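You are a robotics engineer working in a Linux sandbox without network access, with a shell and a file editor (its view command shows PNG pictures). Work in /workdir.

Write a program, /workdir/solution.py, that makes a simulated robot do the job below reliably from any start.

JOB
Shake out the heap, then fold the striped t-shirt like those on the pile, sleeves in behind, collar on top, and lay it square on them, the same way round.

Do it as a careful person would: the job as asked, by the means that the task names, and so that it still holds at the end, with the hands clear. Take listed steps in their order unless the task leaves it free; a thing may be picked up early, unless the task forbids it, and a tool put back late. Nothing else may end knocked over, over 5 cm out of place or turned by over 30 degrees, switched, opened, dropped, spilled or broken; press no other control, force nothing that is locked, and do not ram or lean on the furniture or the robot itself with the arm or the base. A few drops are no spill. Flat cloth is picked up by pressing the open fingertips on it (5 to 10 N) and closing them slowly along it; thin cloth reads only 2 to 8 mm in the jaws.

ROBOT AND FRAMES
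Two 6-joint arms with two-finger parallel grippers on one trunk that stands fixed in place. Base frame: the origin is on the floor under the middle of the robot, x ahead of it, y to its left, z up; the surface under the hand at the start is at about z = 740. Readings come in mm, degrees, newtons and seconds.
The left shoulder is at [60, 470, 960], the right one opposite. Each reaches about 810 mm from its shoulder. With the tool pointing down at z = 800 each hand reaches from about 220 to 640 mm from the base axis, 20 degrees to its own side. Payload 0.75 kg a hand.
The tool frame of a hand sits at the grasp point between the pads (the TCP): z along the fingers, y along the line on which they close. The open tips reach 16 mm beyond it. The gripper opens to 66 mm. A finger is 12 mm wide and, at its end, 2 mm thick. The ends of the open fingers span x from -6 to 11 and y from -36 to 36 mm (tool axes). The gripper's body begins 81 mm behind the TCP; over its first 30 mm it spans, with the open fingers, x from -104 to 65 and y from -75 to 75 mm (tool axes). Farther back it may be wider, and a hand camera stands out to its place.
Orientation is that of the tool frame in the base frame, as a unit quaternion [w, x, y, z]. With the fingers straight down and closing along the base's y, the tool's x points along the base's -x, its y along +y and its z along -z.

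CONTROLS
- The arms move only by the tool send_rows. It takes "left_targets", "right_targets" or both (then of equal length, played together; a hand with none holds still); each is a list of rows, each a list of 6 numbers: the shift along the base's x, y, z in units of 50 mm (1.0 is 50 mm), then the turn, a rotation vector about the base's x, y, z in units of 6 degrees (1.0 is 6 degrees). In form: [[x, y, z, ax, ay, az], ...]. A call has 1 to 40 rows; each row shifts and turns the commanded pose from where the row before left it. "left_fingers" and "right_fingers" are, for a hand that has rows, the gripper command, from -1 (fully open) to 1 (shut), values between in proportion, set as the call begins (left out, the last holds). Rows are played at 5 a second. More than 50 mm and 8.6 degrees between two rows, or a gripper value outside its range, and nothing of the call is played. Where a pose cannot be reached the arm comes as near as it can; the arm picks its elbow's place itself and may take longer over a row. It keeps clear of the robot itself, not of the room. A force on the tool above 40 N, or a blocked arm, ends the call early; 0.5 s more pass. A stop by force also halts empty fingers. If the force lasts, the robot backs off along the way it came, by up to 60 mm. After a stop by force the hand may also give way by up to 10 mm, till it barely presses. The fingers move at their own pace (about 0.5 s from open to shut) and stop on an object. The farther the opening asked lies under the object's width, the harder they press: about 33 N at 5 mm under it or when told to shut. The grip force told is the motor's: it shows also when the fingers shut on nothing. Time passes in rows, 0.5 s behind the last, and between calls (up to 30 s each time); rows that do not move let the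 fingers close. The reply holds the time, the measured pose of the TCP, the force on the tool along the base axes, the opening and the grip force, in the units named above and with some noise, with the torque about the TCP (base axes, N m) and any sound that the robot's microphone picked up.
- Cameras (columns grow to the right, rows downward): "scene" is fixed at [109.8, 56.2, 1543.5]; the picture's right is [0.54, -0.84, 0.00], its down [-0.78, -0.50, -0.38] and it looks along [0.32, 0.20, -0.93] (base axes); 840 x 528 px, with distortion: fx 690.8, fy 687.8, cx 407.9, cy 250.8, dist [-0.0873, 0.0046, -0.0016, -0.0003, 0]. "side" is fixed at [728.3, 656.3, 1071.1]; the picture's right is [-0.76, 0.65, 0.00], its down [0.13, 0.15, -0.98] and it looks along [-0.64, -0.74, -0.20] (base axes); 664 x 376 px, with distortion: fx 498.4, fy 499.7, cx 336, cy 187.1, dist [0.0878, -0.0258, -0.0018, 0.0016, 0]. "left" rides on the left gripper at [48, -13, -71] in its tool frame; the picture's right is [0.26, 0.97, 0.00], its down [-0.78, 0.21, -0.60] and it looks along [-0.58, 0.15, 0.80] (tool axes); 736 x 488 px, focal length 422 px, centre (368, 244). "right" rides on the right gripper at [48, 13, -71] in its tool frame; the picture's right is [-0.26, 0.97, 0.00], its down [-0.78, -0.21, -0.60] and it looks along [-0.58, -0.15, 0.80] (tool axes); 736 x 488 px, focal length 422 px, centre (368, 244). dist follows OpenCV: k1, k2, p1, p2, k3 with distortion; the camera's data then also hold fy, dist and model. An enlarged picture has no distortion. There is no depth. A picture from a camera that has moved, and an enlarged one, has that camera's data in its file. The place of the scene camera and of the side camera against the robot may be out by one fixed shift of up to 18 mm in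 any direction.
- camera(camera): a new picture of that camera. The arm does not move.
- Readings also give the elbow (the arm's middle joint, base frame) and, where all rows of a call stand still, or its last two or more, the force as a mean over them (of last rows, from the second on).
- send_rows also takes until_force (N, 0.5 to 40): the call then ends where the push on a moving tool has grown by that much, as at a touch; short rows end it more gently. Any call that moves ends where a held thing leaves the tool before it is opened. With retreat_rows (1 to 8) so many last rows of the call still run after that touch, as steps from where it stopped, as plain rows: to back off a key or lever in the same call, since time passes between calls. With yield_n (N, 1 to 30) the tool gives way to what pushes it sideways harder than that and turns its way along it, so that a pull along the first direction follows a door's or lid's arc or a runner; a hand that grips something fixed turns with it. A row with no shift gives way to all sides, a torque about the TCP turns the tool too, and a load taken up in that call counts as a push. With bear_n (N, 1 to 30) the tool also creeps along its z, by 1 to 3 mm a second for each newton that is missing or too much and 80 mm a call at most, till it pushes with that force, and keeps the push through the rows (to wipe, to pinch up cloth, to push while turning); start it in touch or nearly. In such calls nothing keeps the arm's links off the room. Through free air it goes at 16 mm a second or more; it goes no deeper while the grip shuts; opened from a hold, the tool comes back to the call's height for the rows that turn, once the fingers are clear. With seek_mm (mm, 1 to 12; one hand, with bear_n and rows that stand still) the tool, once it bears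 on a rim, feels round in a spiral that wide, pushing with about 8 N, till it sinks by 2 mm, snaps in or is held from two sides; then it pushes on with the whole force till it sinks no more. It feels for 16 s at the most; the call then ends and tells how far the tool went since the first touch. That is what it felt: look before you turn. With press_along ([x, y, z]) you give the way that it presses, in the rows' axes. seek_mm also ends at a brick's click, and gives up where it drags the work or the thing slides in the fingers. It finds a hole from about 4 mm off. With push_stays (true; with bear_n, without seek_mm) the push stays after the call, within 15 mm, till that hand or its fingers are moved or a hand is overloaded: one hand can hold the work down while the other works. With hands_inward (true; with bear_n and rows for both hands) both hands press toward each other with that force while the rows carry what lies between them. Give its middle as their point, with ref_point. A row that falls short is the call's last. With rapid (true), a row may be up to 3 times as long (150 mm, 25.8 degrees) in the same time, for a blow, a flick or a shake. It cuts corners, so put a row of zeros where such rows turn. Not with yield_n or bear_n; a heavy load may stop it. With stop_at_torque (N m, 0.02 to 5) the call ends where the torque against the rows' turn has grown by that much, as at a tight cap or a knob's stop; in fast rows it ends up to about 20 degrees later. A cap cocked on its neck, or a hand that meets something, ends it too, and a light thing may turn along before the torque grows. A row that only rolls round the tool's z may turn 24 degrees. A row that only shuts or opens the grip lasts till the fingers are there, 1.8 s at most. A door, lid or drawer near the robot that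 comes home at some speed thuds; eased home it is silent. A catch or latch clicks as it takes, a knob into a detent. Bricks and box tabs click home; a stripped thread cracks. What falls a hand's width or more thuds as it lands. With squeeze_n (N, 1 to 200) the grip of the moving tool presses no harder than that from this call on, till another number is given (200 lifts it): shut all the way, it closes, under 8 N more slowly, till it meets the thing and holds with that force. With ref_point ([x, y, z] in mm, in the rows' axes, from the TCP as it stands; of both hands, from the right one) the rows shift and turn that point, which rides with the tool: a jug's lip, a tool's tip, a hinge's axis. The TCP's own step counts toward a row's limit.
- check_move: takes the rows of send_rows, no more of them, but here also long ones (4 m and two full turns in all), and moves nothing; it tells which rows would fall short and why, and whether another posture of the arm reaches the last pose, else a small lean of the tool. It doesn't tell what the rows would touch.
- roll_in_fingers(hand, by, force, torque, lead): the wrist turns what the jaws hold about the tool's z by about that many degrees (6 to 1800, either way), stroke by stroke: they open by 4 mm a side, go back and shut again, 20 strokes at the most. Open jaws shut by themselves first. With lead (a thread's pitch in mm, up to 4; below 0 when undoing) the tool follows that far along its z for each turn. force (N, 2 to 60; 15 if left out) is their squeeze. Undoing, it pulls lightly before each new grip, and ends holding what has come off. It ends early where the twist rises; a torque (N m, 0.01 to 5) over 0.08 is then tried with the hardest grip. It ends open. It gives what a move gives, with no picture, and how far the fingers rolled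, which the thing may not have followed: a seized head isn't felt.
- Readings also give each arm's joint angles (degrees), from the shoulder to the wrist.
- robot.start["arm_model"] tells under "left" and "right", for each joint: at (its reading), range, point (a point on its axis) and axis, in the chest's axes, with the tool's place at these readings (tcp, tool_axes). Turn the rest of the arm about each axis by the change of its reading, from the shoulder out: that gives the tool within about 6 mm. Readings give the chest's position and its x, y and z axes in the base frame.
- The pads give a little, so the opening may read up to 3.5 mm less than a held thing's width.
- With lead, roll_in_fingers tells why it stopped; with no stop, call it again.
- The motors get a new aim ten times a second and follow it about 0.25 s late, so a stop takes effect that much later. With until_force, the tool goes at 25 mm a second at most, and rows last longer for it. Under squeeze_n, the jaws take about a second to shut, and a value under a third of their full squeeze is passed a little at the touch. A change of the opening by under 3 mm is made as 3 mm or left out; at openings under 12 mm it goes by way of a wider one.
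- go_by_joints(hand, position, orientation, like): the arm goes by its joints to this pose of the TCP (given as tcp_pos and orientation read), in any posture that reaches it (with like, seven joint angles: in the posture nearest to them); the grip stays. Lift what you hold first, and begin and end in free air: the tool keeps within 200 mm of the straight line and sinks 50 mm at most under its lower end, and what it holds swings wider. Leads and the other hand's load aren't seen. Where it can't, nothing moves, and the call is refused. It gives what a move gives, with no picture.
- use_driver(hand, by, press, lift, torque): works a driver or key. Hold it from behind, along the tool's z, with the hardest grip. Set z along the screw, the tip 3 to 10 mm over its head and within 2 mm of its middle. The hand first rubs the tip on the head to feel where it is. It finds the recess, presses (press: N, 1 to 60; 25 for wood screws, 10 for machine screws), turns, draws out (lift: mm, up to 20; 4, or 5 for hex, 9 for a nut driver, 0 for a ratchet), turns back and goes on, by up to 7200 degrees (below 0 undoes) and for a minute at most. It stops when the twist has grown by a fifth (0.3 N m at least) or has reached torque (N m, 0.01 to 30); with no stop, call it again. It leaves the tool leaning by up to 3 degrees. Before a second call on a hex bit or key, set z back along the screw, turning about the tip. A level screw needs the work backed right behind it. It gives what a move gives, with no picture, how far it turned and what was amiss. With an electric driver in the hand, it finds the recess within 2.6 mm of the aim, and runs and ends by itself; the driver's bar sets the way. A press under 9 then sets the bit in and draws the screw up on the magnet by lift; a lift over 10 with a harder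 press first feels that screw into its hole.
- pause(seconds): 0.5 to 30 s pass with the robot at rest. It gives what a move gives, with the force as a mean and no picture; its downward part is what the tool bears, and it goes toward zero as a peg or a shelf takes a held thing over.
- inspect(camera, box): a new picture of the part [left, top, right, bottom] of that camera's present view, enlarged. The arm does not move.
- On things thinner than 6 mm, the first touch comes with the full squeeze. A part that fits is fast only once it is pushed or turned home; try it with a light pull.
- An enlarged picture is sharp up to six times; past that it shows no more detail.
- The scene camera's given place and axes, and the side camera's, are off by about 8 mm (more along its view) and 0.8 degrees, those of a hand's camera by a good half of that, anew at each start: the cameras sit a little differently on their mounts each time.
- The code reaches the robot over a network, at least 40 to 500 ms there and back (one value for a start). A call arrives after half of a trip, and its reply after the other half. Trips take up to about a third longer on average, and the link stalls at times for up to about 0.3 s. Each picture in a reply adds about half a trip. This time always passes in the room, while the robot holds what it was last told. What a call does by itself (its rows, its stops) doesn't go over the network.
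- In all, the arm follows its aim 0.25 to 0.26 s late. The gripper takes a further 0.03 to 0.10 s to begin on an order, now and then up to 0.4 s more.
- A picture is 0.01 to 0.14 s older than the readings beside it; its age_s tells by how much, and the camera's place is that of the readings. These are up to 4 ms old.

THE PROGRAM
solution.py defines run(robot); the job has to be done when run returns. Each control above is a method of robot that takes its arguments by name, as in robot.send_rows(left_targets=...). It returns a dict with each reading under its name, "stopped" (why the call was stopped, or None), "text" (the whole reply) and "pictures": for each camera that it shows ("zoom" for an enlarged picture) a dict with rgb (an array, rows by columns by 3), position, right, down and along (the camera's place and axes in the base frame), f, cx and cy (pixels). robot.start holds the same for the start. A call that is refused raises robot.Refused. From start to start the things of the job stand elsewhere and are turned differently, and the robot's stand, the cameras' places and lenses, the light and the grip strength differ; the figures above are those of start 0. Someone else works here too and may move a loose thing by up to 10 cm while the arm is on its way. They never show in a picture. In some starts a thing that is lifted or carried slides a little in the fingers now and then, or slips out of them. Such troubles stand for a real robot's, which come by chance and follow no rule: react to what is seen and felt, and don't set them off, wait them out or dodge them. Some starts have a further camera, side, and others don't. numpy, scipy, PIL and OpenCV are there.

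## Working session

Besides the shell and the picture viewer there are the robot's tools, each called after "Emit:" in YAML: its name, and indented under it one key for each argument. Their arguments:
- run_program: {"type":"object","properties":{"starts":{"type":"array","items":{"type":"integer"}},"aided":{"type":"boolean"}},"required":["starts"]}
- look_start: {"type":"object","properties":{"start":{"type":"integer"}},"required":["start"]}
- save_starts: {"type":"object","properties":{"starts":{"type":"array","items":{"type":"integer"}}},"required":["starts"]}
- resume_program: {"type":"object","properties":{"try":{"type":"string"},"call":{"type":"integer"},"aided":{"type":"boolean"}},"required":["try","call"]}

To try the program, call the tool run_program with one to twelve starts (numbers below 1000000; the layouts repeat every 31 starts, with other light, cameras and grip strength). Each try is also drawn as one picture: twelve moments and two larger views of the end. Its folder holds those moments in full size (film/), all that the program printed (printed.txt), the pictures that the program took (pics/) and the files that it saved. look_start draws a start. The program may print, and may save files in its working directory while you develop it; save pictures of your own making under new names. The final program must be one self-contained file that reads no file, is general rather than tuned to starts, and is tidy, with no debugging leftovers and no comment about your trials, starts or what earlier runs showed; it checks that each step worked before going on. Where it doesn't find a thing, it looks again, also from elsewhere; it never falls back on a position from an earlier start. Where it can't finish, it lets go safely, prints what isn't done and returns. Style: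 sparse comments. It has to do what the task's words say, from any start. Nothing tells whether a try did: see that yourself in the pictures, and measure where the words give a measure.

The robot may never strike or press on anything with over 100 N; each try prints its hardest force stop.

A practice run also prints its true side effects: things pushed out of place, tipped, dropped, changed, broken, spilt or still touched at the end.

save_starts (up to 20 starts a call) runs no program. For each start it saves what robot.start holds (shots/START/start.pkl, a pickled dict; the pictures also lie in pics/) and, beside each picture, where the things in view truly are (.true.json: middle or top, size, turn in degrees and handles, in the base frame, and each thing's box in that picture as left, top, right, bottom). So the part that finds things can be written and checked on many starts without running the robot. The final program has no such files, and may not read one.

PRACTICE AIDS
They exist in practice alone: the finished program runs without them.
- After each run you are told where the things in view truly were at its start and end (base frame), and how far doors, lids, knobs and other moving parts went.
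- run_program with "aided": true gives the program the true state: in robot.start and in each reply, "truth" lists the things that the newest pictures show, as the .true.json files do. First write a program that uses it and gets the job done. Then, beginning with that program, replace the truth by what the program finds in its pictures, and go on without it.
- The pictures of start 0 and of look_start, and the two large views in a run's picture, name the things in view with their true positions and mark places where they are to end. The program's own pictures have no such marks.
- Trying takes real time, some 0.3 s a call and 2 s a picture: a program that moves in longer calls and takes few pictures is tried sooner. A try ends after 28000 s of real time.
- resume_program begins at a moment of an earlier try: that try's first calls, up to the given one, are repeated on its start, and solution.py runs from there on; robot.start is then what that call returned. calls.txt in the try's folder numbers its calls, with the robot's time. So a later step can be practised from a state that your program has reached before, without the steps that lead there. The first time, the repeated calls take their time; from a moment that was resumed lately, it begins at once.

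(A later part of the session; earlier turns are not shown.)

```bash
cd /workdir; cat dev/e4.py; cat dev/show.py dev/fake.py dev/plate.py dev/lay.py dev/mont.py
```

```text
def pair(x, w, z, yl, yr, lean=0, ll=None, y0=0):
    ll = -45 if ll is None else ll
    while lean < 72 and margin('left', [x, y0 + w, z], tool(yl, lean, ll)) < 12:
        lean += 2
    return {'left': (np.array([x, y0 + w, z], float), tool(yl, lean, ll)), 'right': (np.array([x, y0 - w, z], float), tool(yr, lean, -ll))}


def shake(b, make, z, depth, times=2):
    top = make(z); low = {h: (p - UP * depth, R) for h, (p, R) in top.items()}
    b.path([low, low, top, top] * times, step=150, turn=24, rapid=True); b.say('shaken')


def aim(h, tip, yaw, lean=(0, 0), need=8, most=36):
    """Pose at this yaw whose lean vector is nearest to the wanted one and that reaches the point."""
    best = None
    for lx in range(-most, most + 1, 3):
        for ly in range(-most, most + 1, 3):
            a = np.hypot(lx, ly)
            cost = np.hypot(lx - lean[0], ly - lean[1])
            if a > most or (best and cost > best[0]): continue
            R = tool(yaw, a, heading([lx, ly]))
            cost += 20 * max(0, need - margin(h, tip, R))
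            if best is None or cost < best[0]: best = (cost, R)
    return best[1]


class Fr:
    def __init__(s, b):
        t = shirt(b.last)
        H0, H1 = flat(t['own_corners'][0]), flat(t['own_corners'][1])
        s.o = (H0 + H1) / 2; s.v = unit(H0 - H1); s.u = np.cross(s.v, UP)
        n = flat(t['neck'])
        if (n - s.o) @ s.u < 0: s.u = -s.u
        s.u = unit(n - s.o); s.v = np.cross(UP, s.u) * np.sign(s.u[0])
        s.L = np.linalg.norm(n - s.o); s.yaw = heading(s.v) - 90
        s.neck = n
        log('frame', s.o, s.u * 100, s.L)
    def __call__(s, a, v, z=0):
        return s.o + s.u * a + s.v * v + UP * z


def thing(b, name):
    for t in b.last.get('truth') or []:
        if name in t['name']: return t


def sleeve_over(b, F, h, kind, a=300, v=176):
    k = SIDE[h]; y = F.yaw + (0 if kind == 'perp' else -90 * k)
    P = F(a, v * k)
    pinch(b, {h: (P, level(h, P, y, prefer=0 if kind == 'perp' else 20))}, opening=34)
    d = v - 94
    pts = [(v - 15, 45), (94, d + 15), (94 - d * 0.8, d * 0.9), (94 - d - 2, 50), (94 - d - 2, 22)]
    b.path([{h: (F(a, w * k, z), aim(h, F(a, w * k, z), y, (0, k * 25 * min(1, i / 3))))} for i, (w, z) in enumerate(pts)], step=30); b.say('sleeve')
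    release(b, [h], 30)


def hem_over(b, F, h, opening=None, high=85):
    k = SIDE[h]
    if opening:
        P = F(16, (148 - opening / 2) * k)
        pinch(b, {h: (P, level(h, P, F.yaw - 10 * k))}, opening=opening)
    y = F.yaw - 10 * k
    pts = [(110, 45), (62, high), (45, 55), (50, 20)]
    b.path([{h: (F(20, w * k, z), aim(h, F(20, w * k, z), y, (25, 10 * k)))} for w, z in pts], step=30); b.say('hemflap')
    release(b, [h], 30, back={h: F.v * k * 0})


def both_over(b, F, h):
    k = SIDE[h]; o = HANDS[h == 'left']
    PH, PS = F(16, 130 * k), F(325, 168 * k)
    pinch(b, {h: (PH, level(h, PH, F.yaw - 10 * k)), o: (PS, level(o, PS, 75 * k, prefer=30, need=4))}, opening=34)
    A = [(110, 45), (62, 85), (45, 55), (50, 20)]; B = [(145, 50), (80, 105), (25, 70), (18, 22)]
    b.path([{h: (F(20, w * k, z), aim(h, F(20, w * k, z), F.yaw - 10 * k, (25, 10 * k))), o: (F(325, w2 * k, z2), aim(o, F(325, w2 * k, z2), 75 * k, (0, 0)))} for (w, z), (w2, z2) in zip(A, B)], step=30); b.say('both')
    release(b, HANDS, 30)


def under(b, F, h, style):
    k = SIDE[h]; o = HANDS[h == 'left']
    a0, a1 = 22, F.L - 45
    P = {h: F(a1, 94 * k), o: F(a0, 94 * k)}
    pinch(b, {g: (P[g], level(g, P[g], F.yaw, slack=10, need=4)) for g in HANDS}, opening=34)
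    pts = [[(-60, 70), (-140, 135), (-120, 105), (-50, 42), (0, 14)], [(-60, 70), (-150, 135), (-175, 110), (-70, 30), (0, 12)]][style]
    b.path([{g: (P[g] + F.v * k * w + UP * z, aim(g, P[g] + F.v * k * w + UP * z, F.yaw, (0, -k * 25 * (i > 1)), most=60 if z > 80 else 36)) for g in HANDS} for i, (w, z) in enumerate(pts)], step=30); b.say('under')
    release(b, HANDS, 22)
    F.o = F.o + F.v * k * 8


def cross_hem(b, F):
    P = {h: F(22, 70 * SIDE[h]) for h in HANDS}
    pinch(b, {h: (P[h], level(h, P[h], F.yaw - 45 * SIDE[h], prefer=28)) for h in HANDS}, opening=36)
    pts = [(45, 55), (130, 150), (215, 185), (300, 130), (345, 60), (352, 26)]
    b.path([{h: (F(a, 72 * SIDE[h], z), aim(h, F(a, 72 * SIDE[h], z), F.yaw - 45 * SIDE[h], (18 - 3 * i, -22 * SIDE[h]))) for h in HANDS} for i, (a, z) in enumerate(pts)], step=35); b.say('crossed')
    release(b, HANDS, 28)
    return F(200, 0), -F.u


def cross_collar(b, F):
    a = F.L - 38
    P = {h: F(a, 70 * SIDE[h]) for h in HANDS}
    pinch(b, {h: (P[h], level(h, P[h], F.yaw - 80 * SIDE[h], prefer=20)) for h in HANDS}, opening=36)
    x0 = P['left'][0]
    pts = [(5, 70), (25, 170), (60, 215), (150, 185), (225, 90), (245, 28)]
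    b.path([{h: (F(a - d, 72 * SIDE[h], z), aim(h, F(a - d, 72 * SIDE[h], z), F.yaw - 80 * SIDE[h], (-8, -22 * SIDE[h]))) for h in HANDS} for d, z in pts], step=35); b.say('crossed')
    release(b, HANDS, 28)
    return None, F.u


def cross_under(b, F):
    a = F.L - 222
    P = {h: F(a, 70 * SIDE[h]) for h in HANDS}
    pinch(b, {h: (P[h], level(h, P[h], F.yaw - 90 * SIDE[h], prefer=20, slack=10)) for h in HANDS}, opening=36)
    pts = [(60, 80), (170, 200), (150, 160), (30, 50), (-30, 16)]
    b.path([{h: (F(a + d, 72 * SIDE[h], z), aim(h, F(a + d, 72 * SIDE[h], z), F.yaw - 90 * SIDE[h], (15, -22 * SIDE[h]))) for h in HANDS} for d, z in pts], step=35); b.say('crossed')
    release(b, HANDS, 24)


def blue(b, z=750):
    p = b.robot.camera(camera='scene')['pictures']['scene']
    X, Y = np.meshgrid(np.arange(170, 700, 2.), np.arange(-280, 300, 2.), indexing='ij')
    d = np.stack([X, Y, X * 0 + z], -1) - p['position']; x = d @ p['right'] / (d @ p['along']); y = d @ p['down'] / (d @ p['along'])
    k = p['dist']; r2 = x * x + y * y; f = 1 + k[0] * r2 + k[1] * r2 * r2
    im = cv2.remap(p['rgb'], (x * f * p['f'] + p['cx']).astype('f4'), (y * f * p['fy'] + p['cy']).astype('f4'), cv2.INTER_LINEAR).astype(float)
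    m = cv2.morphologyEx((im[..., 2] > im[..., 0] * 1.25 + 5).astype('u1'), cv2.MORPH_CLOSE, np.ones((7, 7)))
    m = cv2.morphologyEx(m, cv2.MORPH_OPEN, np.ones((5, 5))) > 0
    return np.stack([X[m], Y[m], X[m] * 0 + 741], 1)


def bundle(b, F):
    b.move(**two(400, 330, 1050, 0, 0))
    pts = blue(b); b.say('bundle')
    f = F.u * np.sign(F.u[0])
    a, v = pts @ f, pts @ F.v
    v0, v1 = np.percentile(v, [3, 97]); mid = abs(v - (v0 + v1) / 2) < 40
    a0, a1 = np.percentile(a[mid], [1, 99])
    log('bundle', a0, a1, v0, v1)
    return (lambda s, w: f * s + F.v * w + UP * 741), a0, a1, v0, v1


def hang_move(b, P, yaw, sgn, over, pile):
    h = 'left'
    pinch(b, {h: (P, level(h, P, yaw - 90, slack=15))}, opening=40)
    c = np.array([*pile['centre'][:2], 811.0]); f = way(pile['yaw'] + 90); y = pile['yaw']
    b.path([{h: (P + way(yaw) * sgn * 90 + UP * 120, aim(h, P + way(yaw) * sgn * 90 + UP * 120, yaw - 90))}, {h: (P + way(yaw) * sgn * 170 + UP * 330, aim(h, P + way(yaw) * sgn * 170 + UP * 330, yaw - 90, most=60))}], step=35)
    b.snap('side')
    pts = [(150, 262), (150, 170), (20, 60), (-100, 22)] if over else [(125, 262), (115, 225), (0, 90), (-100, 22)]
    b.path([{h: (c + f * a + UP * z, aim(h, c + f * a + UP * z, y, tuple(f[:2] * 10 * i), need=35, most=60 if i == 0 else 36))} for i, (a, z) in enumerate(pts)], step=35); b.say('placed')
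    b.snap('side')
    release(b, [h], 24, back={h: -f * 20})


def drag_move(b, P, yaw, pile):
    h = 'left'
    pinch(b, {h: (P, level(h, P, yaw, slack=15))}, opening=40)
    c = np.array([*pile['centre'][:2], 811.0]); l = way(pile['yaw'] + 180); y = pile['yaw'] + 90
    q = c - l * 170
    pts = [(P + UP * 40, yaw), (q - UP * 10, y), (c - l * 110 + UP * 55, y), (c + UP * 45, y), (c + l * 80 + UP * 22, y)]
    b.path([{h: (p, aim(h, p, w, tuple(-l[:2] * 20)))} for p, w in pts], step=30); b.say('placed')
    b.snap('side')
    release(b, [h], 24, back={h: l * 30})


def run(robot):
    b = Bot(robot)
    s = shirt(robot.start)
    A, B = np.array(s['own_corners'][2]), np.array(s['own_corners'][3])
    c = np.array(s['centre'])
    var = {445: 0, 483: 1, 454: 2, 412: 3, 376: 4, 441: 5, 416: 6, 371: 7, 421: 8, 437: 9, 453: 10, 456: 11}[int(round(c[0]))]
    log('variant', var)
    A = A + unit((c-A)*[1,1,0])*14; B = B + unit((c-B)*[1,1,0])*10
    ya, yb = wrap(heading(A-c), 180), wrap(heading(B-c), 180)
    pinch(b, {'left': (B, upright('left', B, yb)), 'right': (A, upright('right', A, ya))}, hover=130, opening=40)
    hang = lambda x, z, lean=25, w=205: pair(x, w, z, -90, -90, lean, -60)
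    b.path([{h: (b.cmd[h][0] + UP * 100, b.cmd[h][1]) for h in HANDS}, hang(430, 1190)]); b.say('high')
    shake(b, lambda z: hang(430, z), 1190, 140)
    b.path([hang(540, 1040), hang(290, 770, 10)]); b.say('laid')
    release(b, HANDS, 50)
    look(b, 'first')
    pile = thing(b, 'red t-shirt')
    neck, u, v, H, S = frame(b)
    v = unit(H['left'] - H['right']); u = np.cross(v, UP)
    P = {h: H[h] - u * 14 - v * SIDE[h] * 20 for h in HANDS}
    pinch(b, {h: (P[h], level(h, P[h], 0)) for h in HANDS})
    hem = lambda x, z, lean=30: pair(x, 136, z, -30, 30, lean, -30)
    b.path([hem(400, 900, 15), hem(420, 1260)]); b.say('high')
    shake(b, lambda z: hem(420, z), 1260, 100, 1)
    if var < 8:
        b.path([hem(200, 1200), hem(205, 1155), hem(570, 800), hem(605, 760)]); b.say('laid')
        if var in (0, 1):
            b.snap('scene'); F = Fr(b); F.o = F.o - F.u * 10; F.L += 10
            for h in HANDS:
                hem_over(b, F, h, high=[85, 110][var]); b.move(**{h: two(400, 330, 1050, 0, 0)[h]})
            look(b, 'hems')
        else:
            release(b, HANDS)
            look(b, 'second'); F = Fr(b)
        for h in HANDS:
            if var in (6, 7):
                both_over(b, F, h)
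            else:
                sleeve_over(b, F, h, 'perp' if var % 2 == 0 else 'par')
                if var > 1:
                    if h == 'left': look(b, 'sleeve')
                    hem_over(b, F, h, opening=26 if var < 4 else 38)
            look(b, 'side')
        if var in (0, 2, 3, 6):
            cross_hem(b, F)
            at, a0, a1, v0, v1 = bundle(b, F)
            hang_move(b, at(a1 - 18, (v0 + v1) / 2), F.yaw, -1, var != 3, pile)
        else:
            cross_collar(b, F)
            at, a0, a1, v0, v1 = bundle(b, F)
            if var in (1, 4):
                drag_move(b, at((a0 + a1) / 2, v1 - 18), F.yaw, pile)
            else:
                hang_move(b, at(a0 + 18, (v0 + v1) / 2), F.yaw, 1, var == 5, pile)
    else:
        b.path([hem(610, 1230), hem(615, 1160), hem(275, 805, 10), hem(235, 762, 0)]); b.say('laid')
        release(b, HANDS)
        look(b, 'second'); F = Fr(b)
        for h in HANDS:
            under(b, F, h, var % 2)
            look(b, 'side')
        if var < 11:
            cross_under(b, F)
            at, a0, a1, v0, v1 = bundle(b, F)
            if var == 8:
                drag_move(b, at((a0 + a1) / 2, v1 - 18), F.yaw, pile)
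            else:
                hang_move(b, at(a0 + 18, (v0 + v1) / 2), F.yaw, 1, True, pile)
        else:
            hang_move(b, F(F.L - 222, 0), F.yaw, 1, True, pile)
    b.move(left=([250, 120, 1100], tool(0)), right=([300, -400, 1100], tool(0))); b.snap('scene', 'side'); b.say('end')
"""show.py run width [pattern]: one row per start, scene pictures rectified to a top view."""
import sys,glob,json,cv2,numpy as np,os
run,w=sys.argv[1],int(sys.argv[2]); cams=sys.argv[3].split(',') if len(sys.argv)>3 else ['scene','side']
sel=eval(sys.argv[4]) if len(sys.argv)>4 else slice(None)
def proj(p,X):
    d=X-p['position']; x=d@p['right']/(d@p['along']); y=d@p['down']/(d@p['along'])
    k=p.get('dist',np.zeros(5)); r2=x*x+y*y; f=1+k[0]*r2+k[1]*r2*r2
    return np.stack([(x*f+2*k[2]*x*y+k[3]*(r2+2*x*x))*p['f']+p['cx'],(y*f+k[2]*(r2+2*y*y)+2*k[3]*x*y)*p.get('fy',p['f'])+p['cy']],-1)
Y0,Y1=(eval(os.environ['YR']) if 'YR' in os.environ else (280,-280))
rows=[]
for d in ([f"runs/{run}_start{s}" for s in os.environ["S"].split(",")] if "S" in os.environ else sorted(glob.glob(f"runs/{run}*"))):
    ims=[]
    fs=[f for f in sorted(glob.glob(d+'/pics/*.png')) if f[:-4].split('_')[-1] in cams and not os.path.basename(f).startswith('000')]
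    for f in fs[sel]:
        im=cv2.imread(f); p={k:np.array(v) for k,v in json.load(open(f[:-4]+'.json')).items()}
        h=int(w*540/(Y0-Y1))
        if f.endswith('scene.png'):
            X,Y=np.meshgrid(np.linspace(700,160,h),np.linspace(Y0,Y1,w),indexing='ij')
            uv=proj(p,np.stack([X,Y,X*0+745],-1)).astype('f4'); im=cv2.remap(im,uv[...,0],uv[...,1],cv2.INTER_AREA)
            im=np.clip(im*(200/np.percentile(im,95)),0,255).astype('u1')
        else:
            H,W=im.shape[:2]; 
            if f.endswith('side.png'):
                hsv=cv2.cvtColor(im,cv2.COLOR_BGR2HSV); m=(hsv[...,0]>85)&(hsv[...,0]<115)&(hsv[...,1]>60)&(hsv[...,2]>50)
                cx=int(np.median(np.nonzero(m)[1])) if m.any() else W//2; cw=min(W,int(H*w/h)); x0=np.clip(cx-cw//2,0,W-cw); im=im[:,x0:x0+cw]
            im=cv2.resize(im,(w,h),interpolation=cv2.INTER_AREA)
        lab=d.split('start')[1]+':'+os.path.basename(f)[:3]
        cv2.putText(im,lab,(2,12),0,0.4,(0,0,0),3);cv2.putText(im,lab,(2,12),0,0.4,(255,255,255),1)
        ims.append(im)
    if ims: rows.append(np.hstack(ims))
W=max(r.shape[1] for r in rows)
rows=[np.pad(r,((0,2),(0,W-r.shape[1]),(0,0))) for r in rows]
k=int(os.environ.get('PER',1))
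while len(rows)%k: rows.append(rows[0]*0)
cv2.imwrite('view/m.jpg',np.vstack([np.hstack(rows[i:i+k]) for i in range(0,len(rows),k)]),[cv2.IMWRITE_JPEG_QUALITY,88])
"""Kinematic dry run: catches exceptions and refused rows, prints reach margins."""
import pickle, json, sys, numpy as np, importlib.util, os
from scipy.spatial.transform import Rotation as Rot
os.chdir('/tmp')
spec=importlib.util.spec_from_file_location('sol','/workdir/solution.py'); sol=importlib.util.module_from_spec(spec); spec.loader.exec_module(sol)
class R:
    class Refused(Exception): pass
    def __init__(s,n,truths):
        s.start=pickle.load(open(f'/workdir/shots/{n}/start.pkl','rb'))
        s.start['truth']=json.load(open(f'/workdir/shots/{n}/pics/000_scene.true.json'))['things']
        s.st=dict(s.start); s.truths=truths; s.n=0
    def camera(s,camera): return dict(s.st)
    def inspect(s,**k): return dict(s.st)
    def send_rows(s,**k):
        st=dict(s.st); s.n+=1
        for h in sol.HANDS:
            rows=k.get(h+'_targets')
            if not rows: continue
            assert len(rows)<=40
            p=np.array(st[h+'_tcp_pos']); Rm=sol.quat_matrix(st[h+'_orientation']); worst=1e9
            for r in rows:
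                r=np.array(r); lim=3 if k.get('rapid') else 1
                assert np.linalg.norm(r[:3])<=lim+1e-6 and np.linalg.norm(r[3:])*6<=8.6*lim,r
                p=p+r[:3]*50; Rm=Rot.from_rotvec(r[3:]*6,degrees=True).as_matrix()@Rm
                m=sol.margin(h,p+Rm[:,2]*16,Rm)
                if m<worst: worst,wp=m,p
            if worst<3: print('call',s.n,h,'margin',round(worst),wp)
            q=Rot.from_matrix(Rm).as_quat(); st[h+'_tcp_pos']=list(p); st[h+'_orientation']=[q[3],*q[:3]]
            n=len(rows)
        st['t']+=n*0.2+0.6
        for c,t in s.truths:
            if s.n>=c: st['truth']=[dict(sol.shirt(s.start),**t),dict(name='folded red t-shirt',centre=[380,440,801],yaw=-95)]
        s.st=st; return st
it=[0]
def pp(b):
    it[0]+=1; b.move(left=([300,700,1050],sol.tool(0))); return (np.array([380,440,740.]),-5) if it[0]%2 else (np.array([330,226,740.]),3)
sol.pile_pose=pp
for n in map(int,sys.argv[1:]):
    up=True
    r=R(n,[(5,dict(own_corners=[[470,150,741],[450,-140,741],[290,-200,741],[290,200,741]],neck=[560,0,741])),(12,dict(own_corners=[[620-400*up,150,741],[620-400*up,-150,741],[320,-220,741],[320,220,741]],neck=[200+435*up,0,741]))])
    sol.blue=lambda b:np.array([[x,y,741.] for x in range(230,450,5) for y in range(-95,95,5)])
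    it[0]=0; sol.run(r); print(n,'calls',r.n,'t',round(r.st['t']))
import pickle,numpy as np,cv2
def rays(p,uv):
    K=np.array([[p['f'],0,p['cx']],[0,p.get('fy',p['f']),p['cy']],[0,0,1]])
    n=cv2.undistortPoints(np.array(uv,float).reshape(-1,1,2),K,np.array(p.get('dist',np.zeros(5)),float)).reshape(-1,2)
    return n[:,:1]*p['right']+n[:,1:]*p['down']+p['along']
def proj(p,X):
    d=X-p['position']; x=d@p['right']/(d@p['along']); y=d@p['down']/(d@p['along'])
    k=p.get('dist',np.zeros(5)); r2=x*x+y*y; f=1+k[0]*r2+k[1]*r2*r2
    return np.stack([(x*f+2*k[2]*x*y+k[3]*(r2+2*x*x))*p['f']+p['cx'],(y*f+k[2]*(r2+2*y*y)+2*k[3]*x*y)*p.get('fy',p['f'])+p['cy']],-1)
for s in range(31):
    p=pickle.load(open(f'shots/{s}/start.pkl','rb'))['pictures']['scene']
    xs=np.arange(40,900,2.); out=[]
    prof=[]
    for y in np.arange(-150,151,30.):
        uv=proj(p,np.stack([xs,xs*0+y,xs*0+740],1)); ok=(uv[:,0]>0)&(uv[:,0]<839)&(uv[:,1]>0)&(uv[:,1]<527)
        c=p['rgb'][np.clip(uv[:,1],0,527).astype(int),np.clip(uv[:,0],0,839).astype(int)].astype(float)
        wood=ok&(c[:,0]>c[:,2]*1.3)&(c[:,0]>70)
        if wood.any() and ok[0]: out.append(xs[wood].min())
    x0=np.median(out) if out else np.nan
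    cx,_,cz=p['position']
    uv=proj(p,np.stack([xs,xs*0,xs*0+740],1)); ok=(uv[:,0]>0)&(uv[:,0]<839)&(uv[:,1]>0)&(uv[:,1]<527)
    print(s,'cam',int(cx),'first wood x',x0,'as z=833:',round(cx+(x0-cx)*(cz-833)/(cz-740)) if out else '', 'sees to x',xs[ok].max())
import json,glob,numpy as np
for s in range(31):
    T={}
    for k in (s,s+31):
        for f in glob.glob(f'shots/{k}/pics/*.true.json'):
            for t in json.load(open(f))['things']: T[t['name']]=t
    h=T.get('striped t-shirt'); p=T.get('t-shirt board'); g=T.get('green shorts'); y=T.get('yo-yo')
    tip=max(g['corners'],key=lambda c:c[1]) if g else None
    o=[(n[:7],[int(v) for v in t['centre'][:2]]) for n,t in T.items() if not any(k in n for k in('t-shirt','shorts'))]
    a=np.degrees(np.arctan2(h['neck'][1]-h['centre'][1],h['neck'][0]-h['centre'][0]))
    print(s,'heap',[int(v) for v in h['centre'][:2]],int(a),'pile',p and [int(v) for v in p['centre'][:2]],p and int(p['yaw']),'tip',tip and [int(v) for v in tip[:2]],*[f'{n}{c}' for n,c in o if c[1]>-520])
import sys,cv2,numpy as np,glob,os
# usage: mont.py out cols width files...
out,cols,w=sys.argv[1],int(sys.argv[2]),int(sys.argv[3])
fs=[]
for a in sys.argv[4:]: fs+=sorted(glob.glob(a))
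ims=[]
for f in fs:
    im=cv2.imread(f); im=cv2.resize(im,(w,int(im.shape[0]*w/im.shape[1])),interpolation=cv2.INTER_AREA)
    lab=os.path.basename(f)[:-4]
    if len(set(os.path.dirname(x) for x in fs))>1: lab=f.split('/')[1]+' '+lab
    cv2.putText(im,lab,(4,14),0,0.45,(0,0,0),3);cv2.putText(im,lab,(4,14),0,0.45,(255,255,255),1)
    ims.append(im)
rows=[]
for i in range(0,len(ims),cols):
    r=ims[i:i+cols]; h=max(x.shape[0] for x in r)
    r=[np.pad(x,((0,h-x.shape[0]),(0,0),(0,0))) for x in r]
    while len(r)<cols: r.append(r[0]*0)
    rows.append(np.hstack(r))
cv2.imwrite(out,np.vstack(rows),[cv2.IMWRITE_JPEG_QUALITY,90] if out.endswith('jpg') else [])
```

View /workdir/start0/pics/000_scene.png

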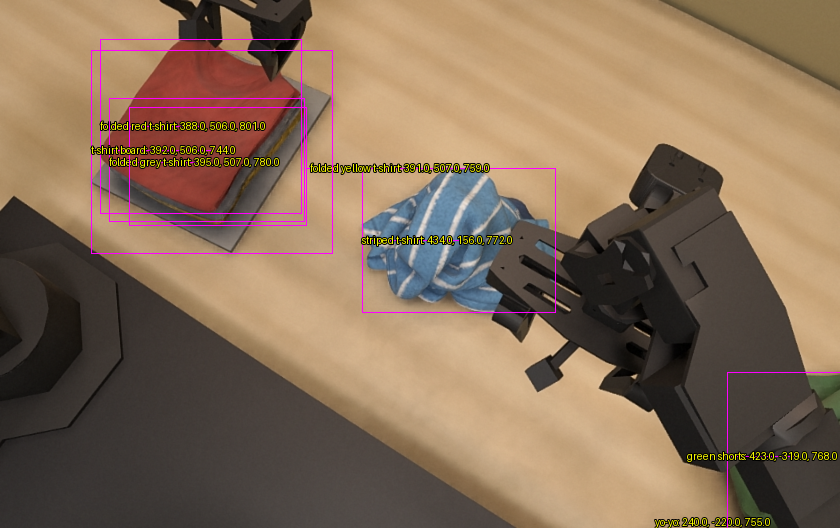

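```bash
cd /workdir; python3 dev/lay.py; cat shots/0/pics/000_scene.true.json | python3 -c "import json,sys; d=json.load(sys.stdin); [print(t) for t in d['things']]; print({k:v for k,v in d.items() if k!='things'})"
```

```text
0 heap [434, 156] -32 pile [392, 506] -84 tip [406, -185] yo-yo[240, -220] whistle[213, -341]
1 heap [457, -31] -7 pile [331, 319] -112 tip [406, -385] yo-yo[240, -420]
2 heap [472, 54] -35 pile [315, 447] -84 tip None yo-yo[240, -320]
3 heap [446, -142] -14 pile [423, 316] -109 tip [456, -435] yo-yo[290, -470]
4 heap [432, 158] -5 pile [388, 488] -106 tip [406, -235] yo-yo[240, -270] whistle[213, -391]
5 heap [445, -12] -26 pile [375, 437] -95 tip [406, -285] yo-yo[240, -320]
6 heap [483, -6] -20 pile [391, 466] -73 tip [406, -285] whistle[213, -441] yo-yo[240, -320]
7 heap [498, -81] -13 pile [376, 262] -90 tip [456, -435] yo-yo[290, -470]
8 heap [454, 79] -8 pile [323, 439] -88 tip [406, -285] yo-yo[240, -320] whistle[213, -441]
9 heap [412, 65] -23 pile [346, 408] -99 tip [406, -285] yo-yo[240, -320] whistle[213, -441]
10 heap [376, 78] -17 pile [383, 439] -78 tip [406, -285] yo-yo[240, -320]
11 heap [429, 143] -38 pile [328, 597] -95 tip [406, -135] yo-yo[240, -170] whistle[213, -291]
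12 heap [440, -25] 8 pile [364, 334] -114 tip [406, -385] yo-yo[240, -420]
13 heap [441, 90] -25 pile [361, 419] -79 tip [406, -285] yo-yo[240, -320] whistle[213, -441]
14 heap [441, 166] 6 pile [331, 557] -97 tip [406, -185] yo-yo[240, -220] whistle[213, -341]
15 heap [468, 139] -29 pile [391, 564] -107 tip [406, -135] yo-yo[240, -170]
16 heap [444, 115] -9 pile [390, 540] -90 tip [406, -185] yo-yo[240, -220]
17 heap [416, -12] -23 pile None None tip [406, -285] yo-yo[240, -320] whistle[213, -441]
18 heap [482, 136] -7 pile [389, 498] -106 tip [406, -235] yo-yo[240, -270]
19 heap [460, 116] 8 pile [338, 477] -102 tip [406, -235] yo-yo[240, -270] whistle[213, -391]
20 heap [371, 9] -22 pile [399, 424] -99 tip [406, -285] yo-yo[240, -320] whistle[213, -441]
21 heap [421, -4] -8 pile [382, 465] -120 tip [406, -285] yo-yo[240, -320] whistle[213, -441]
22 heap [437, 51] -35 pile [337, 427] -64 tip [406, -285] yo-yo[240, -320] whistle[213, -441]
23 heap [480, 105] -9 pile [369, 515] -118 tip [406, -185] yo-yo[240, -220] whistle[213, -341]
24 heap [503, -156] -14 pile [355, 277] -90 tip [456, -435] yo-yo[290, -470]
25 heap [442, -118] -7 pile [388, 353] -90 tip [406, -385] yo-yo[240, -420]
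26 heap [454, 227] -3 pile [364, 568] -74 tip [406, -135] yo-yo[240, -170] whistle[213, -291]
27 heap [453, 12] -25 pile [398, 440] -66 tip [406, -285] yo-yo[240, -320] whistle[213, -441]
28 heap [456, -15] -17 pile [336, 419] -61 tip [406, -285] yo-yo[240, -320] whistle[213, -441]
29 heap [475, -154] -27 pile [405, 305] -84 tip [456, -435] yo-yo[290, -470]
30 heap [431, 184] -37 pile [324, 522] -101 tip [406, -185] yo-yo[240, -220]
{'name': 'striped t-shirt', 'centre': [434.0, 156.0, 772.0], 'corners': [[352.0, 234.0, 744.0], [445.0, 29.0, 748.0], [516.0, 85.0, 742.0], [394.0, 272.0, 743.0]], 'top_z': 851.0, 'own_corners': [[356.0, 174.0, 741.0], [428.0, 161.0, 741.0], [453.0, 47.0, 741.0], [403.0, 246.0, 741.0]], 'lies_open': 0.21, 'neck': [507.0, 110.0, 745.0], 'box': [362, 168, 555, 312]}
{'name': 'folded red t-shirt', 'centre': [388.0, 506.0, 801.0], 'size': [189.0, 229.0, 21.0], 'yaw': -84.0, 'tilt': 0, 'foot_top_z': [790.0, 811.0], 'box': [100, 39, 301, 213]}
{'name': 'folded grey t-shirt', 'centre': [395.0, 507.0, 780.0], 'size': [189.0, 229.0, 21.0], 'yaw': -83.0, 'tilt': 0, 'foot_top_z': [767.0, 792.0], 'box': [109, 98, 304, 221]}
{'name': 'folded yellow t-shirt', 'centre': [391.0, 507.0, 759.0], 'size': [189.0, 229.0, 21.0], 'yaw': -85.0, 'tilt': 0, 'foot_top_z': [749.0, 770.0], 'box': [129, 107, 306, 225]}
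{'name': 't-shirt board', 'centre': [392.0, 506.0, 744.0], 'size': [215.0, 255.0, 9.0], 'yaw': -84.0, 'tilt': 0, 'foot_top_z': [740.0, 749.0], 'box': [91, 50, 332, 253]}
{'name': 'yo-yo', 'centre': [240.0, -220.0, 755.0], 'size': [50.0, 50.0, 30.0], 'yaw': 90.0, 'tilt': 0, 'foot_top_z': [740.0, 770.0], 'box': [655, 534, 677, 537]}
{'name': 'green shorts', 'centre': [423.0, -319.0, 768.0], 'corners': [[306.0, -344.0, 748.0], [406.0, -435.0, 755.0], [543.0, -330.0, 756.0], [406.0, -185.0, 749.0]], 'top_z': 839.0, 'own_corners': [[377.0, -302.0, 741.0], [404.0, -411.0, 741.0], [454.0, -372.0, 743.0], [471.0, -335.0, 741.0]], 'lies_open': 0.25, 'neck': [543.0, -330.0, 756.0], 'box': [727, 372, 861, 535]}
{'time_s': 0.0}
```

```bash
cd /workdir; cat > dev/cov.py <<'E'
import pickle,json,glob,numpy as np
def proj(p,X):
    d=X-p['position']; x=d@p['right']/(d@p['along']); y=d@p['down']/(d@p['along'])
    k=p.get('dist',np.zeros(5)); r2=x*x+y*y; f=1+k[0]*r2+k[1]*r2*r2
    return np.stack([(x*f+2*k[2]*x*y+k[3]*(r2+2*x*x))*p['f']+p['cx'],(y*f+k[2]*(r2+2*y*y)+2*k[3]*x*y)*p.get('fy',p['f'])+p['cy']],-1)
def frac(p,x0,x1,y0,y1,z):
    X,Y=np.meshgrid(np.linspace(x0,x1,20),np.linspace(y0,y1,20)); uv=proj(p,np.stack([X,Y,X*0+z],-1)); H,W=p['rgb'].shape[:2]
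    return ((uv[...,0]>0)&(uv[...,0]<W)&(uv[...,1]>0)&(uv[...,1]<H)).mean()
P={}
for s in range(40):
    for f in glob.glob(f'shots/{s}/pics/*.true.json'):
        for t in json.load(open(f))['things']:
            if 'red' in t['name']: P[s%31]=t['centre']
for s in range(40):
    st=pickle.load(open(f'shots/{s}/start.pkl','rb')); p=st['pictures']['scene']; c=P.get(s%31,[380,430])
    print(s,np.round(p['position']).astype(int),np.round(p['along'],2),'roll',int(np.degrees(np.arctan2(p['right'][1],p['right'][0]))),p['rgb'].shape[:2],int(p['f']),'body %.2f collar %.2f sleeves %.2f %.2f near %.2f pile %.2f'%(frac(p,225,650,-150,150,740),frac(p,590,660,-100,100,740),frac(p,480,620,150,235,740),frac(p,480,620,-235,-150,740),frac(p,215,445,130,320,811),frac(p,c[0]-115,c[0]+115,c[1]-95,c[1]+95,811)),'side' in st['pictures'])
E
python3 dev/cov.py
```

```text
0 [ 110   56 1544] [ 0.32  0.2  -0.92] roll -57 (528, 840) 690 body 0.99 collar 1.00 sleeves 1.00 1.00 near 1.00 pile 1.00 True
1 [ 106 -226 1559] [ 0.4   0.22 -0.89] roll -61 (528, 840) 690 body 1.00 collar 1.00 sleeves 1.00 1.00 near 1.00 pile 1.00 True
2 [ 521  -11 1570] [-0.33  0.04 -0.94] roll 83 (528, 840) 690 body 0.78 collar 0.00 sleeves 0.76 0.43 near 1.00 pile 0.94 True
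3 [ 588 -246 1544] [-0.42  0.15 -0.9 ] roll 69 (528, 840) 690 body 0.91 collar 0.42 sleeves 1.00 0.47 near 1.00 pile 0.79 True
4 [  92   68 1591] [ 0.36  0.1  -0.93] roll -74 (528, 840) 690 body 1.00 collar 1.00 sleeves 1.00 1.00 near 1.00 pile 1.00 True
5 [ 203  -23 1587] [ 0.18  0.14 -0.97] roll -52 (528, 840) 690 body 1.00 collar 1.00 sleeves 1.00 1.00 near 1.00 pile 0.92 True
6 [ 362  -18 1607] [-0.08  0.06 -0.99] roll 52 (528, 840) 690 body 0.96 collar 0.91 sleeves 1.00 0.48 near 1.00 pile 0.97 True
7 [ 422  -73 1588] [-0.13 -0.03 -0.99] roll 102 (528, 840) 690 body 0.94 collar 0.63 sleeves 0.80 1.00 near 1.00 pile 1.00 True
8 [ 542   22 1555] [-0.37  0.03 -0.93] roll 85 (528, 840) 690 body 0.74 collar 0.00 sleeves 0.58 0.36 near 1.00 pile 0.98 True
9 [  68  -92 1538] [ 0.39  0.26 -0.88] roll -57 (528, 840) 690 body 1.00 collar 1.00 sleeves 1.00 1.00 near 1.00 pile 1.00 True
10 [ 149  -15 1565] [ 0.29  0.06 -0.96] roll -78 (528, 840) 690 body 1.00 collar 1.00 sleeves 1.00 1.00 near 1.00 pile 0.95 True
11 [ 178  252 1575] [ 0.28 -0.06 -0.96] roll -101 (528, 840) 690 body 1.00 collar 1.00 sleeves 1.00 1.00 near 1.00 pile 0.97 True
12 [ 687 -106 1869] [-0.39  0.03 -0.92] roll 85 (528, 840) 690 body 1.00 collar 1.00 sleeves 1.00 1.00 near 1.00 pile 1.00 True
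13 [ 141   67 1574] [ 0.3  -0.04 -0.95] roll -98 (528, 840) 690 body 1.00 collar 1.00 sleeves 1.00 1.00 near 1.00 pile 0.96 True
14 [ 188   98 1572] [ 0.21  0.07 -0.98] roll -71 (528, 840) 690 body 1.00 collar 1.00 sleeves 1.00 1.00 near 1.00 pile 0.94 True
15 [ 200    4 1559] [ 0.25  0.31 -0.92] roll -39 (528, 840) 684 body 0.88 collar 1.00 sleeves 1.00 0.96 near 1.00 pile 1.00 True
16 [ 505   92 1561] [-0.32 -0.04 -0.95] roll 97 (528, 840) 690 body 0.79 collar 0.00 sleeves 0.45 0.79 near 1.00 pile 0.58 True
17 [ 514 -121 1536] [-0.33  0.25 -0.91] roll 53 (528, 840) 690 body 0.79 collar 0.17 sleeves 1.00 0.00 near 1.00 pile 1.00 True
18 [ 390  174 1597] [-0.12 -0.16 -0.98] roll 143 (528, 840) 690 body 1.00 collar 1.00 sleeves 0.94 1.00 near 1.00 pile 0.04 True
19 [ 185   89 1584] [ 0.21 -0.1  -0.97] roll -115 (528, 840) 690 body 1.00 collar 1.00 sleeves 1.00 1.00 near 1.00 pile 0.68 True
20 [ 102  130 1548] [ 0.39 -0.13 -0.91] roll -108 (528, 840) 690 body 1.00 collar 1.00 sleeves 1.00 1.00 near 1.00 pile 0.92 True
21 [  67  -21 1548] [ 0.41  0.12 -0.9 ] roll -73 (528, 840) 690 body 1.00 collar 1.00 sleeves 1.00 1.00 near 1.00 pile 1.00 True
22 [ 128   22 1568] [ 0.32 -0.01 -0.95] roll -91 (528, 840) 690 body 1.00 collar 1.00 sleeves 1.00 1.00 near 1.00 pile 0.83 True
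23 [ 105  130 1586] [ 0.34  0.07 -0.94] roll -77 (528, 840) 690 body 1.00 collar 1.00 sleeves 1.00 1.00 near 1.00 pile 1.00 True
24 [ 113 -115 1551] [ 0.42 -0.04 -0.9 ] roll -95 (528, 840) 690 body 1.00 collar 1.00 sleeves 1.00 1.00 near 0.96 pile 0.72 True
25 [ 121  -88 1570] [ 0.34  0.03 -0.94] roll -85 (528, 840) 690 body 1.00 collar 1.00 sleeves 1.00 1.00 near 1.00 pile 0.89 True
26 [ 198  228 1605] [ 0.16  0.04 -0.99] roll -75 (528, 840) 690 body 1.00 collar 1.00 sleeves 1.00 1.00 near 1.00 pile 1.00 True
27 [  96   21 1559] [ 0.35  0.1  -0.93] roll -74 (528, 840) 690 body 1.00 collar 1.00 sleeves 1.00 1.00 near 1.00 pile 1.00 True
28 [ 412  -12 1591] [-0.17  0.07 -0.98] roll 67 (528, 840) 690 body 0.88 collar 0.28 sleeves 1.00 0.33 near 1.00 pile 1.00 True
29 [ 160   44 1543] [ 0.34 -0.25 -0.91] roll -126 (528, 840) 690 body 0.97 collar 1.00 sleeves 1.00 1.00 near 0.48 pile 0.45 True
30 [ 210   77 1574] [ 0.19  0.1  -0.98] roll -62 (528, 840) 690 body 1.00 collar 1.00 sleeves 1.00 1.00 near 1.00 pile 1.00 True
31 [  95  146 1579] [ 0.37  0.02 -0.93] roll -87 (528, 840) 690 body 1.00 collar 1.00 sleeves 1.00 1.00 near 1.00 pile 1.00 True
32 [ 114  -49 1564] [ 0.34 -0.01 -0.94] roll -90 (528, 840) 690 body 1.00 collar 1.00 sleeves 1.00 1.00 near 1.00 pile 0.97 True
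33 [ 454  106 1583] [-0.22 -0.15 -0.96] roll 125 (528, 840) 690 body 0.93 collar 0.71 sleeves 0.28 1.00 near 0.98 pile 0.56 True
34 [ 256   31 1561] [ 0.18 -0.22 -0.96] roll -140 (528, 840) 690 body 0.98 collar 1.00 sleeves 1.00 1.00 near 0.34 pile 0.27 True
35 [ 178  160 1588] [ 0.27 -0.09 -0.96] roll -107 (528, 840) 690 body 1.00 collar 1.00 sleeves 1.00 1.00 near 1.00 pile 0.96 True
36 [  92   62 1573] [ 0.37  0.02 -0.93] roll -87 (528, 840) 690 body 1.00 collar 1.00 sleeves 1.00 1.00 near 1.00 pile 1.00 True
37 [ 394  -18 1601] [-0.13  0.07 -0.99] roll 61 (528, 840) 690 body 0.93 collar 0.65 sleeves 1.00 0.42 near 1.00 pile 0.96 True
38 [ 591 -125 1547] [-0.38  0.04 -0.92] roll 84 (528, 840) 690 body 0.87 collar 0.18 sleeves 0.99 0.71 near 1.00 pile 1.00 True
39 [ 244    5 1602] [ 0.1   0.04 -0.99] roll -70 (528, 840) 690 body 1.00 collar 1.00 sleeves 1.00 1.00 near 1.00 pile 0.97 True
```

```bash
cd /workdir; PER=3 python3 dev/show.py 010 250 scene "slice(0,2)"; ls runs | tail -30
```

```text
007_start9
008_start10
008_start13
008_start17
008_start20
008_start21
008_start22
008_start27
008_start28
008_start5
008_start6
008_start8
008_start9
009_start15
009_start21
009_start27
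009_start28
009_start6
010_start10
010_start13
010_start2
010_start20
010_start21
010_start22
010_start27
010_start28
010_start5
010_start6
010_start8
010_start9
```

View /workdir/view/m.jpg

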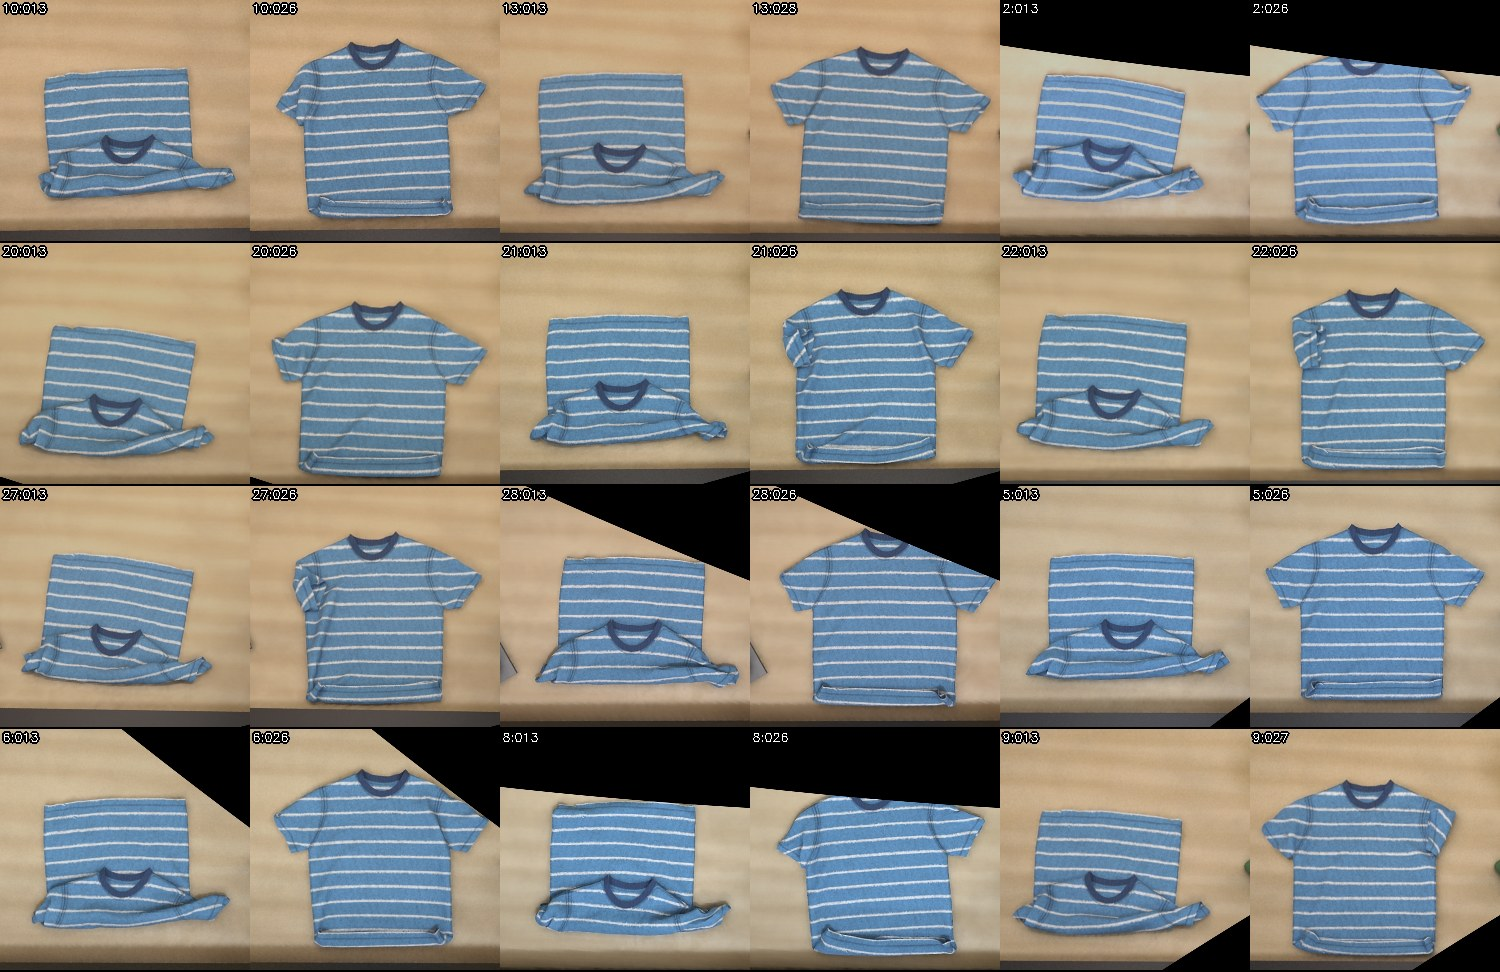

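```bash
cd /workdir; PER=3 python3 dev/show.py 008 250 scene "slice(0,2)"; cp view/m.jpg view/a.jpg; ls runs/010_start21 runs/010_start21/film runs/010_start21/pics; head -40 runs/010_start21/calls.txt | cut -c1-150
```

```text
runs/010_start21:
calls.txt
film
film.png
log.txt
pics
printed.txt
solution.py

runs/010_start21/film:
00_0s.png
01_12s.png
02_21s.png
03_37s.png
04_48s.png
05_58s.png
06_70s.png
07_86s.png
08_95s.png
09_102s.png
10_114s.png
11_117s.png

runs/010_start21/pics:
000_left.json
000_left.png
000_right.json
000_right.png
000_scene.json
000_scene.png
000_side.json
000_side.png
013_scene.json
013_scene.png
026_scene.json
026_scene.png
044_scene.json
044_scene.png
056_scene.json
056_scene.png
057_side.json
057_side.png
059_scene.json
059_scene.png
070_scene.json
070_scene.png
1 2.9 s send_rows
2 4.0 s send_rows
3 6.1 s send_rows
4 9.2 s send_rows
5 12.3 s send_rows
6 15.8 s send_rows
7 17.1 s send_rows
8 18.2 s send_rows
9 21.3 s send_rows
10 21.5 s camera
11 24.5 s send_rows
12 25.6 s send_rows
13 31.5 s send_rows
14 35.1 s send_rows
15 37.3 s send_rows
16 42.7 s send_rows
17 43.9 s send_rows
18 45.0 s send_rows
19 47.5 s send_rows
20 47.9 s camera
21 51.6 s send_rows
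22 53.2 s send_rows
23 54.1 s send_rows
24 58.4 s send_rows
25 59.5 s send_rows
26 60.8 s send_rows
27 62.3 s send_rows
28 63.1 s send_rows
29 64.4 s send_rows
30 65.3 s send_rows
31 66.4 s send_rows
32 67.5 s send_rows
33 70.1 s send_rows
34 70.3 s camera
35 73.9 s send_rows
36 75.0 s send_rows
37 80.7 s send_rows
38 85.4 s send_rows
39 86.5 s send_rows
40 87.6 s send_rows
```

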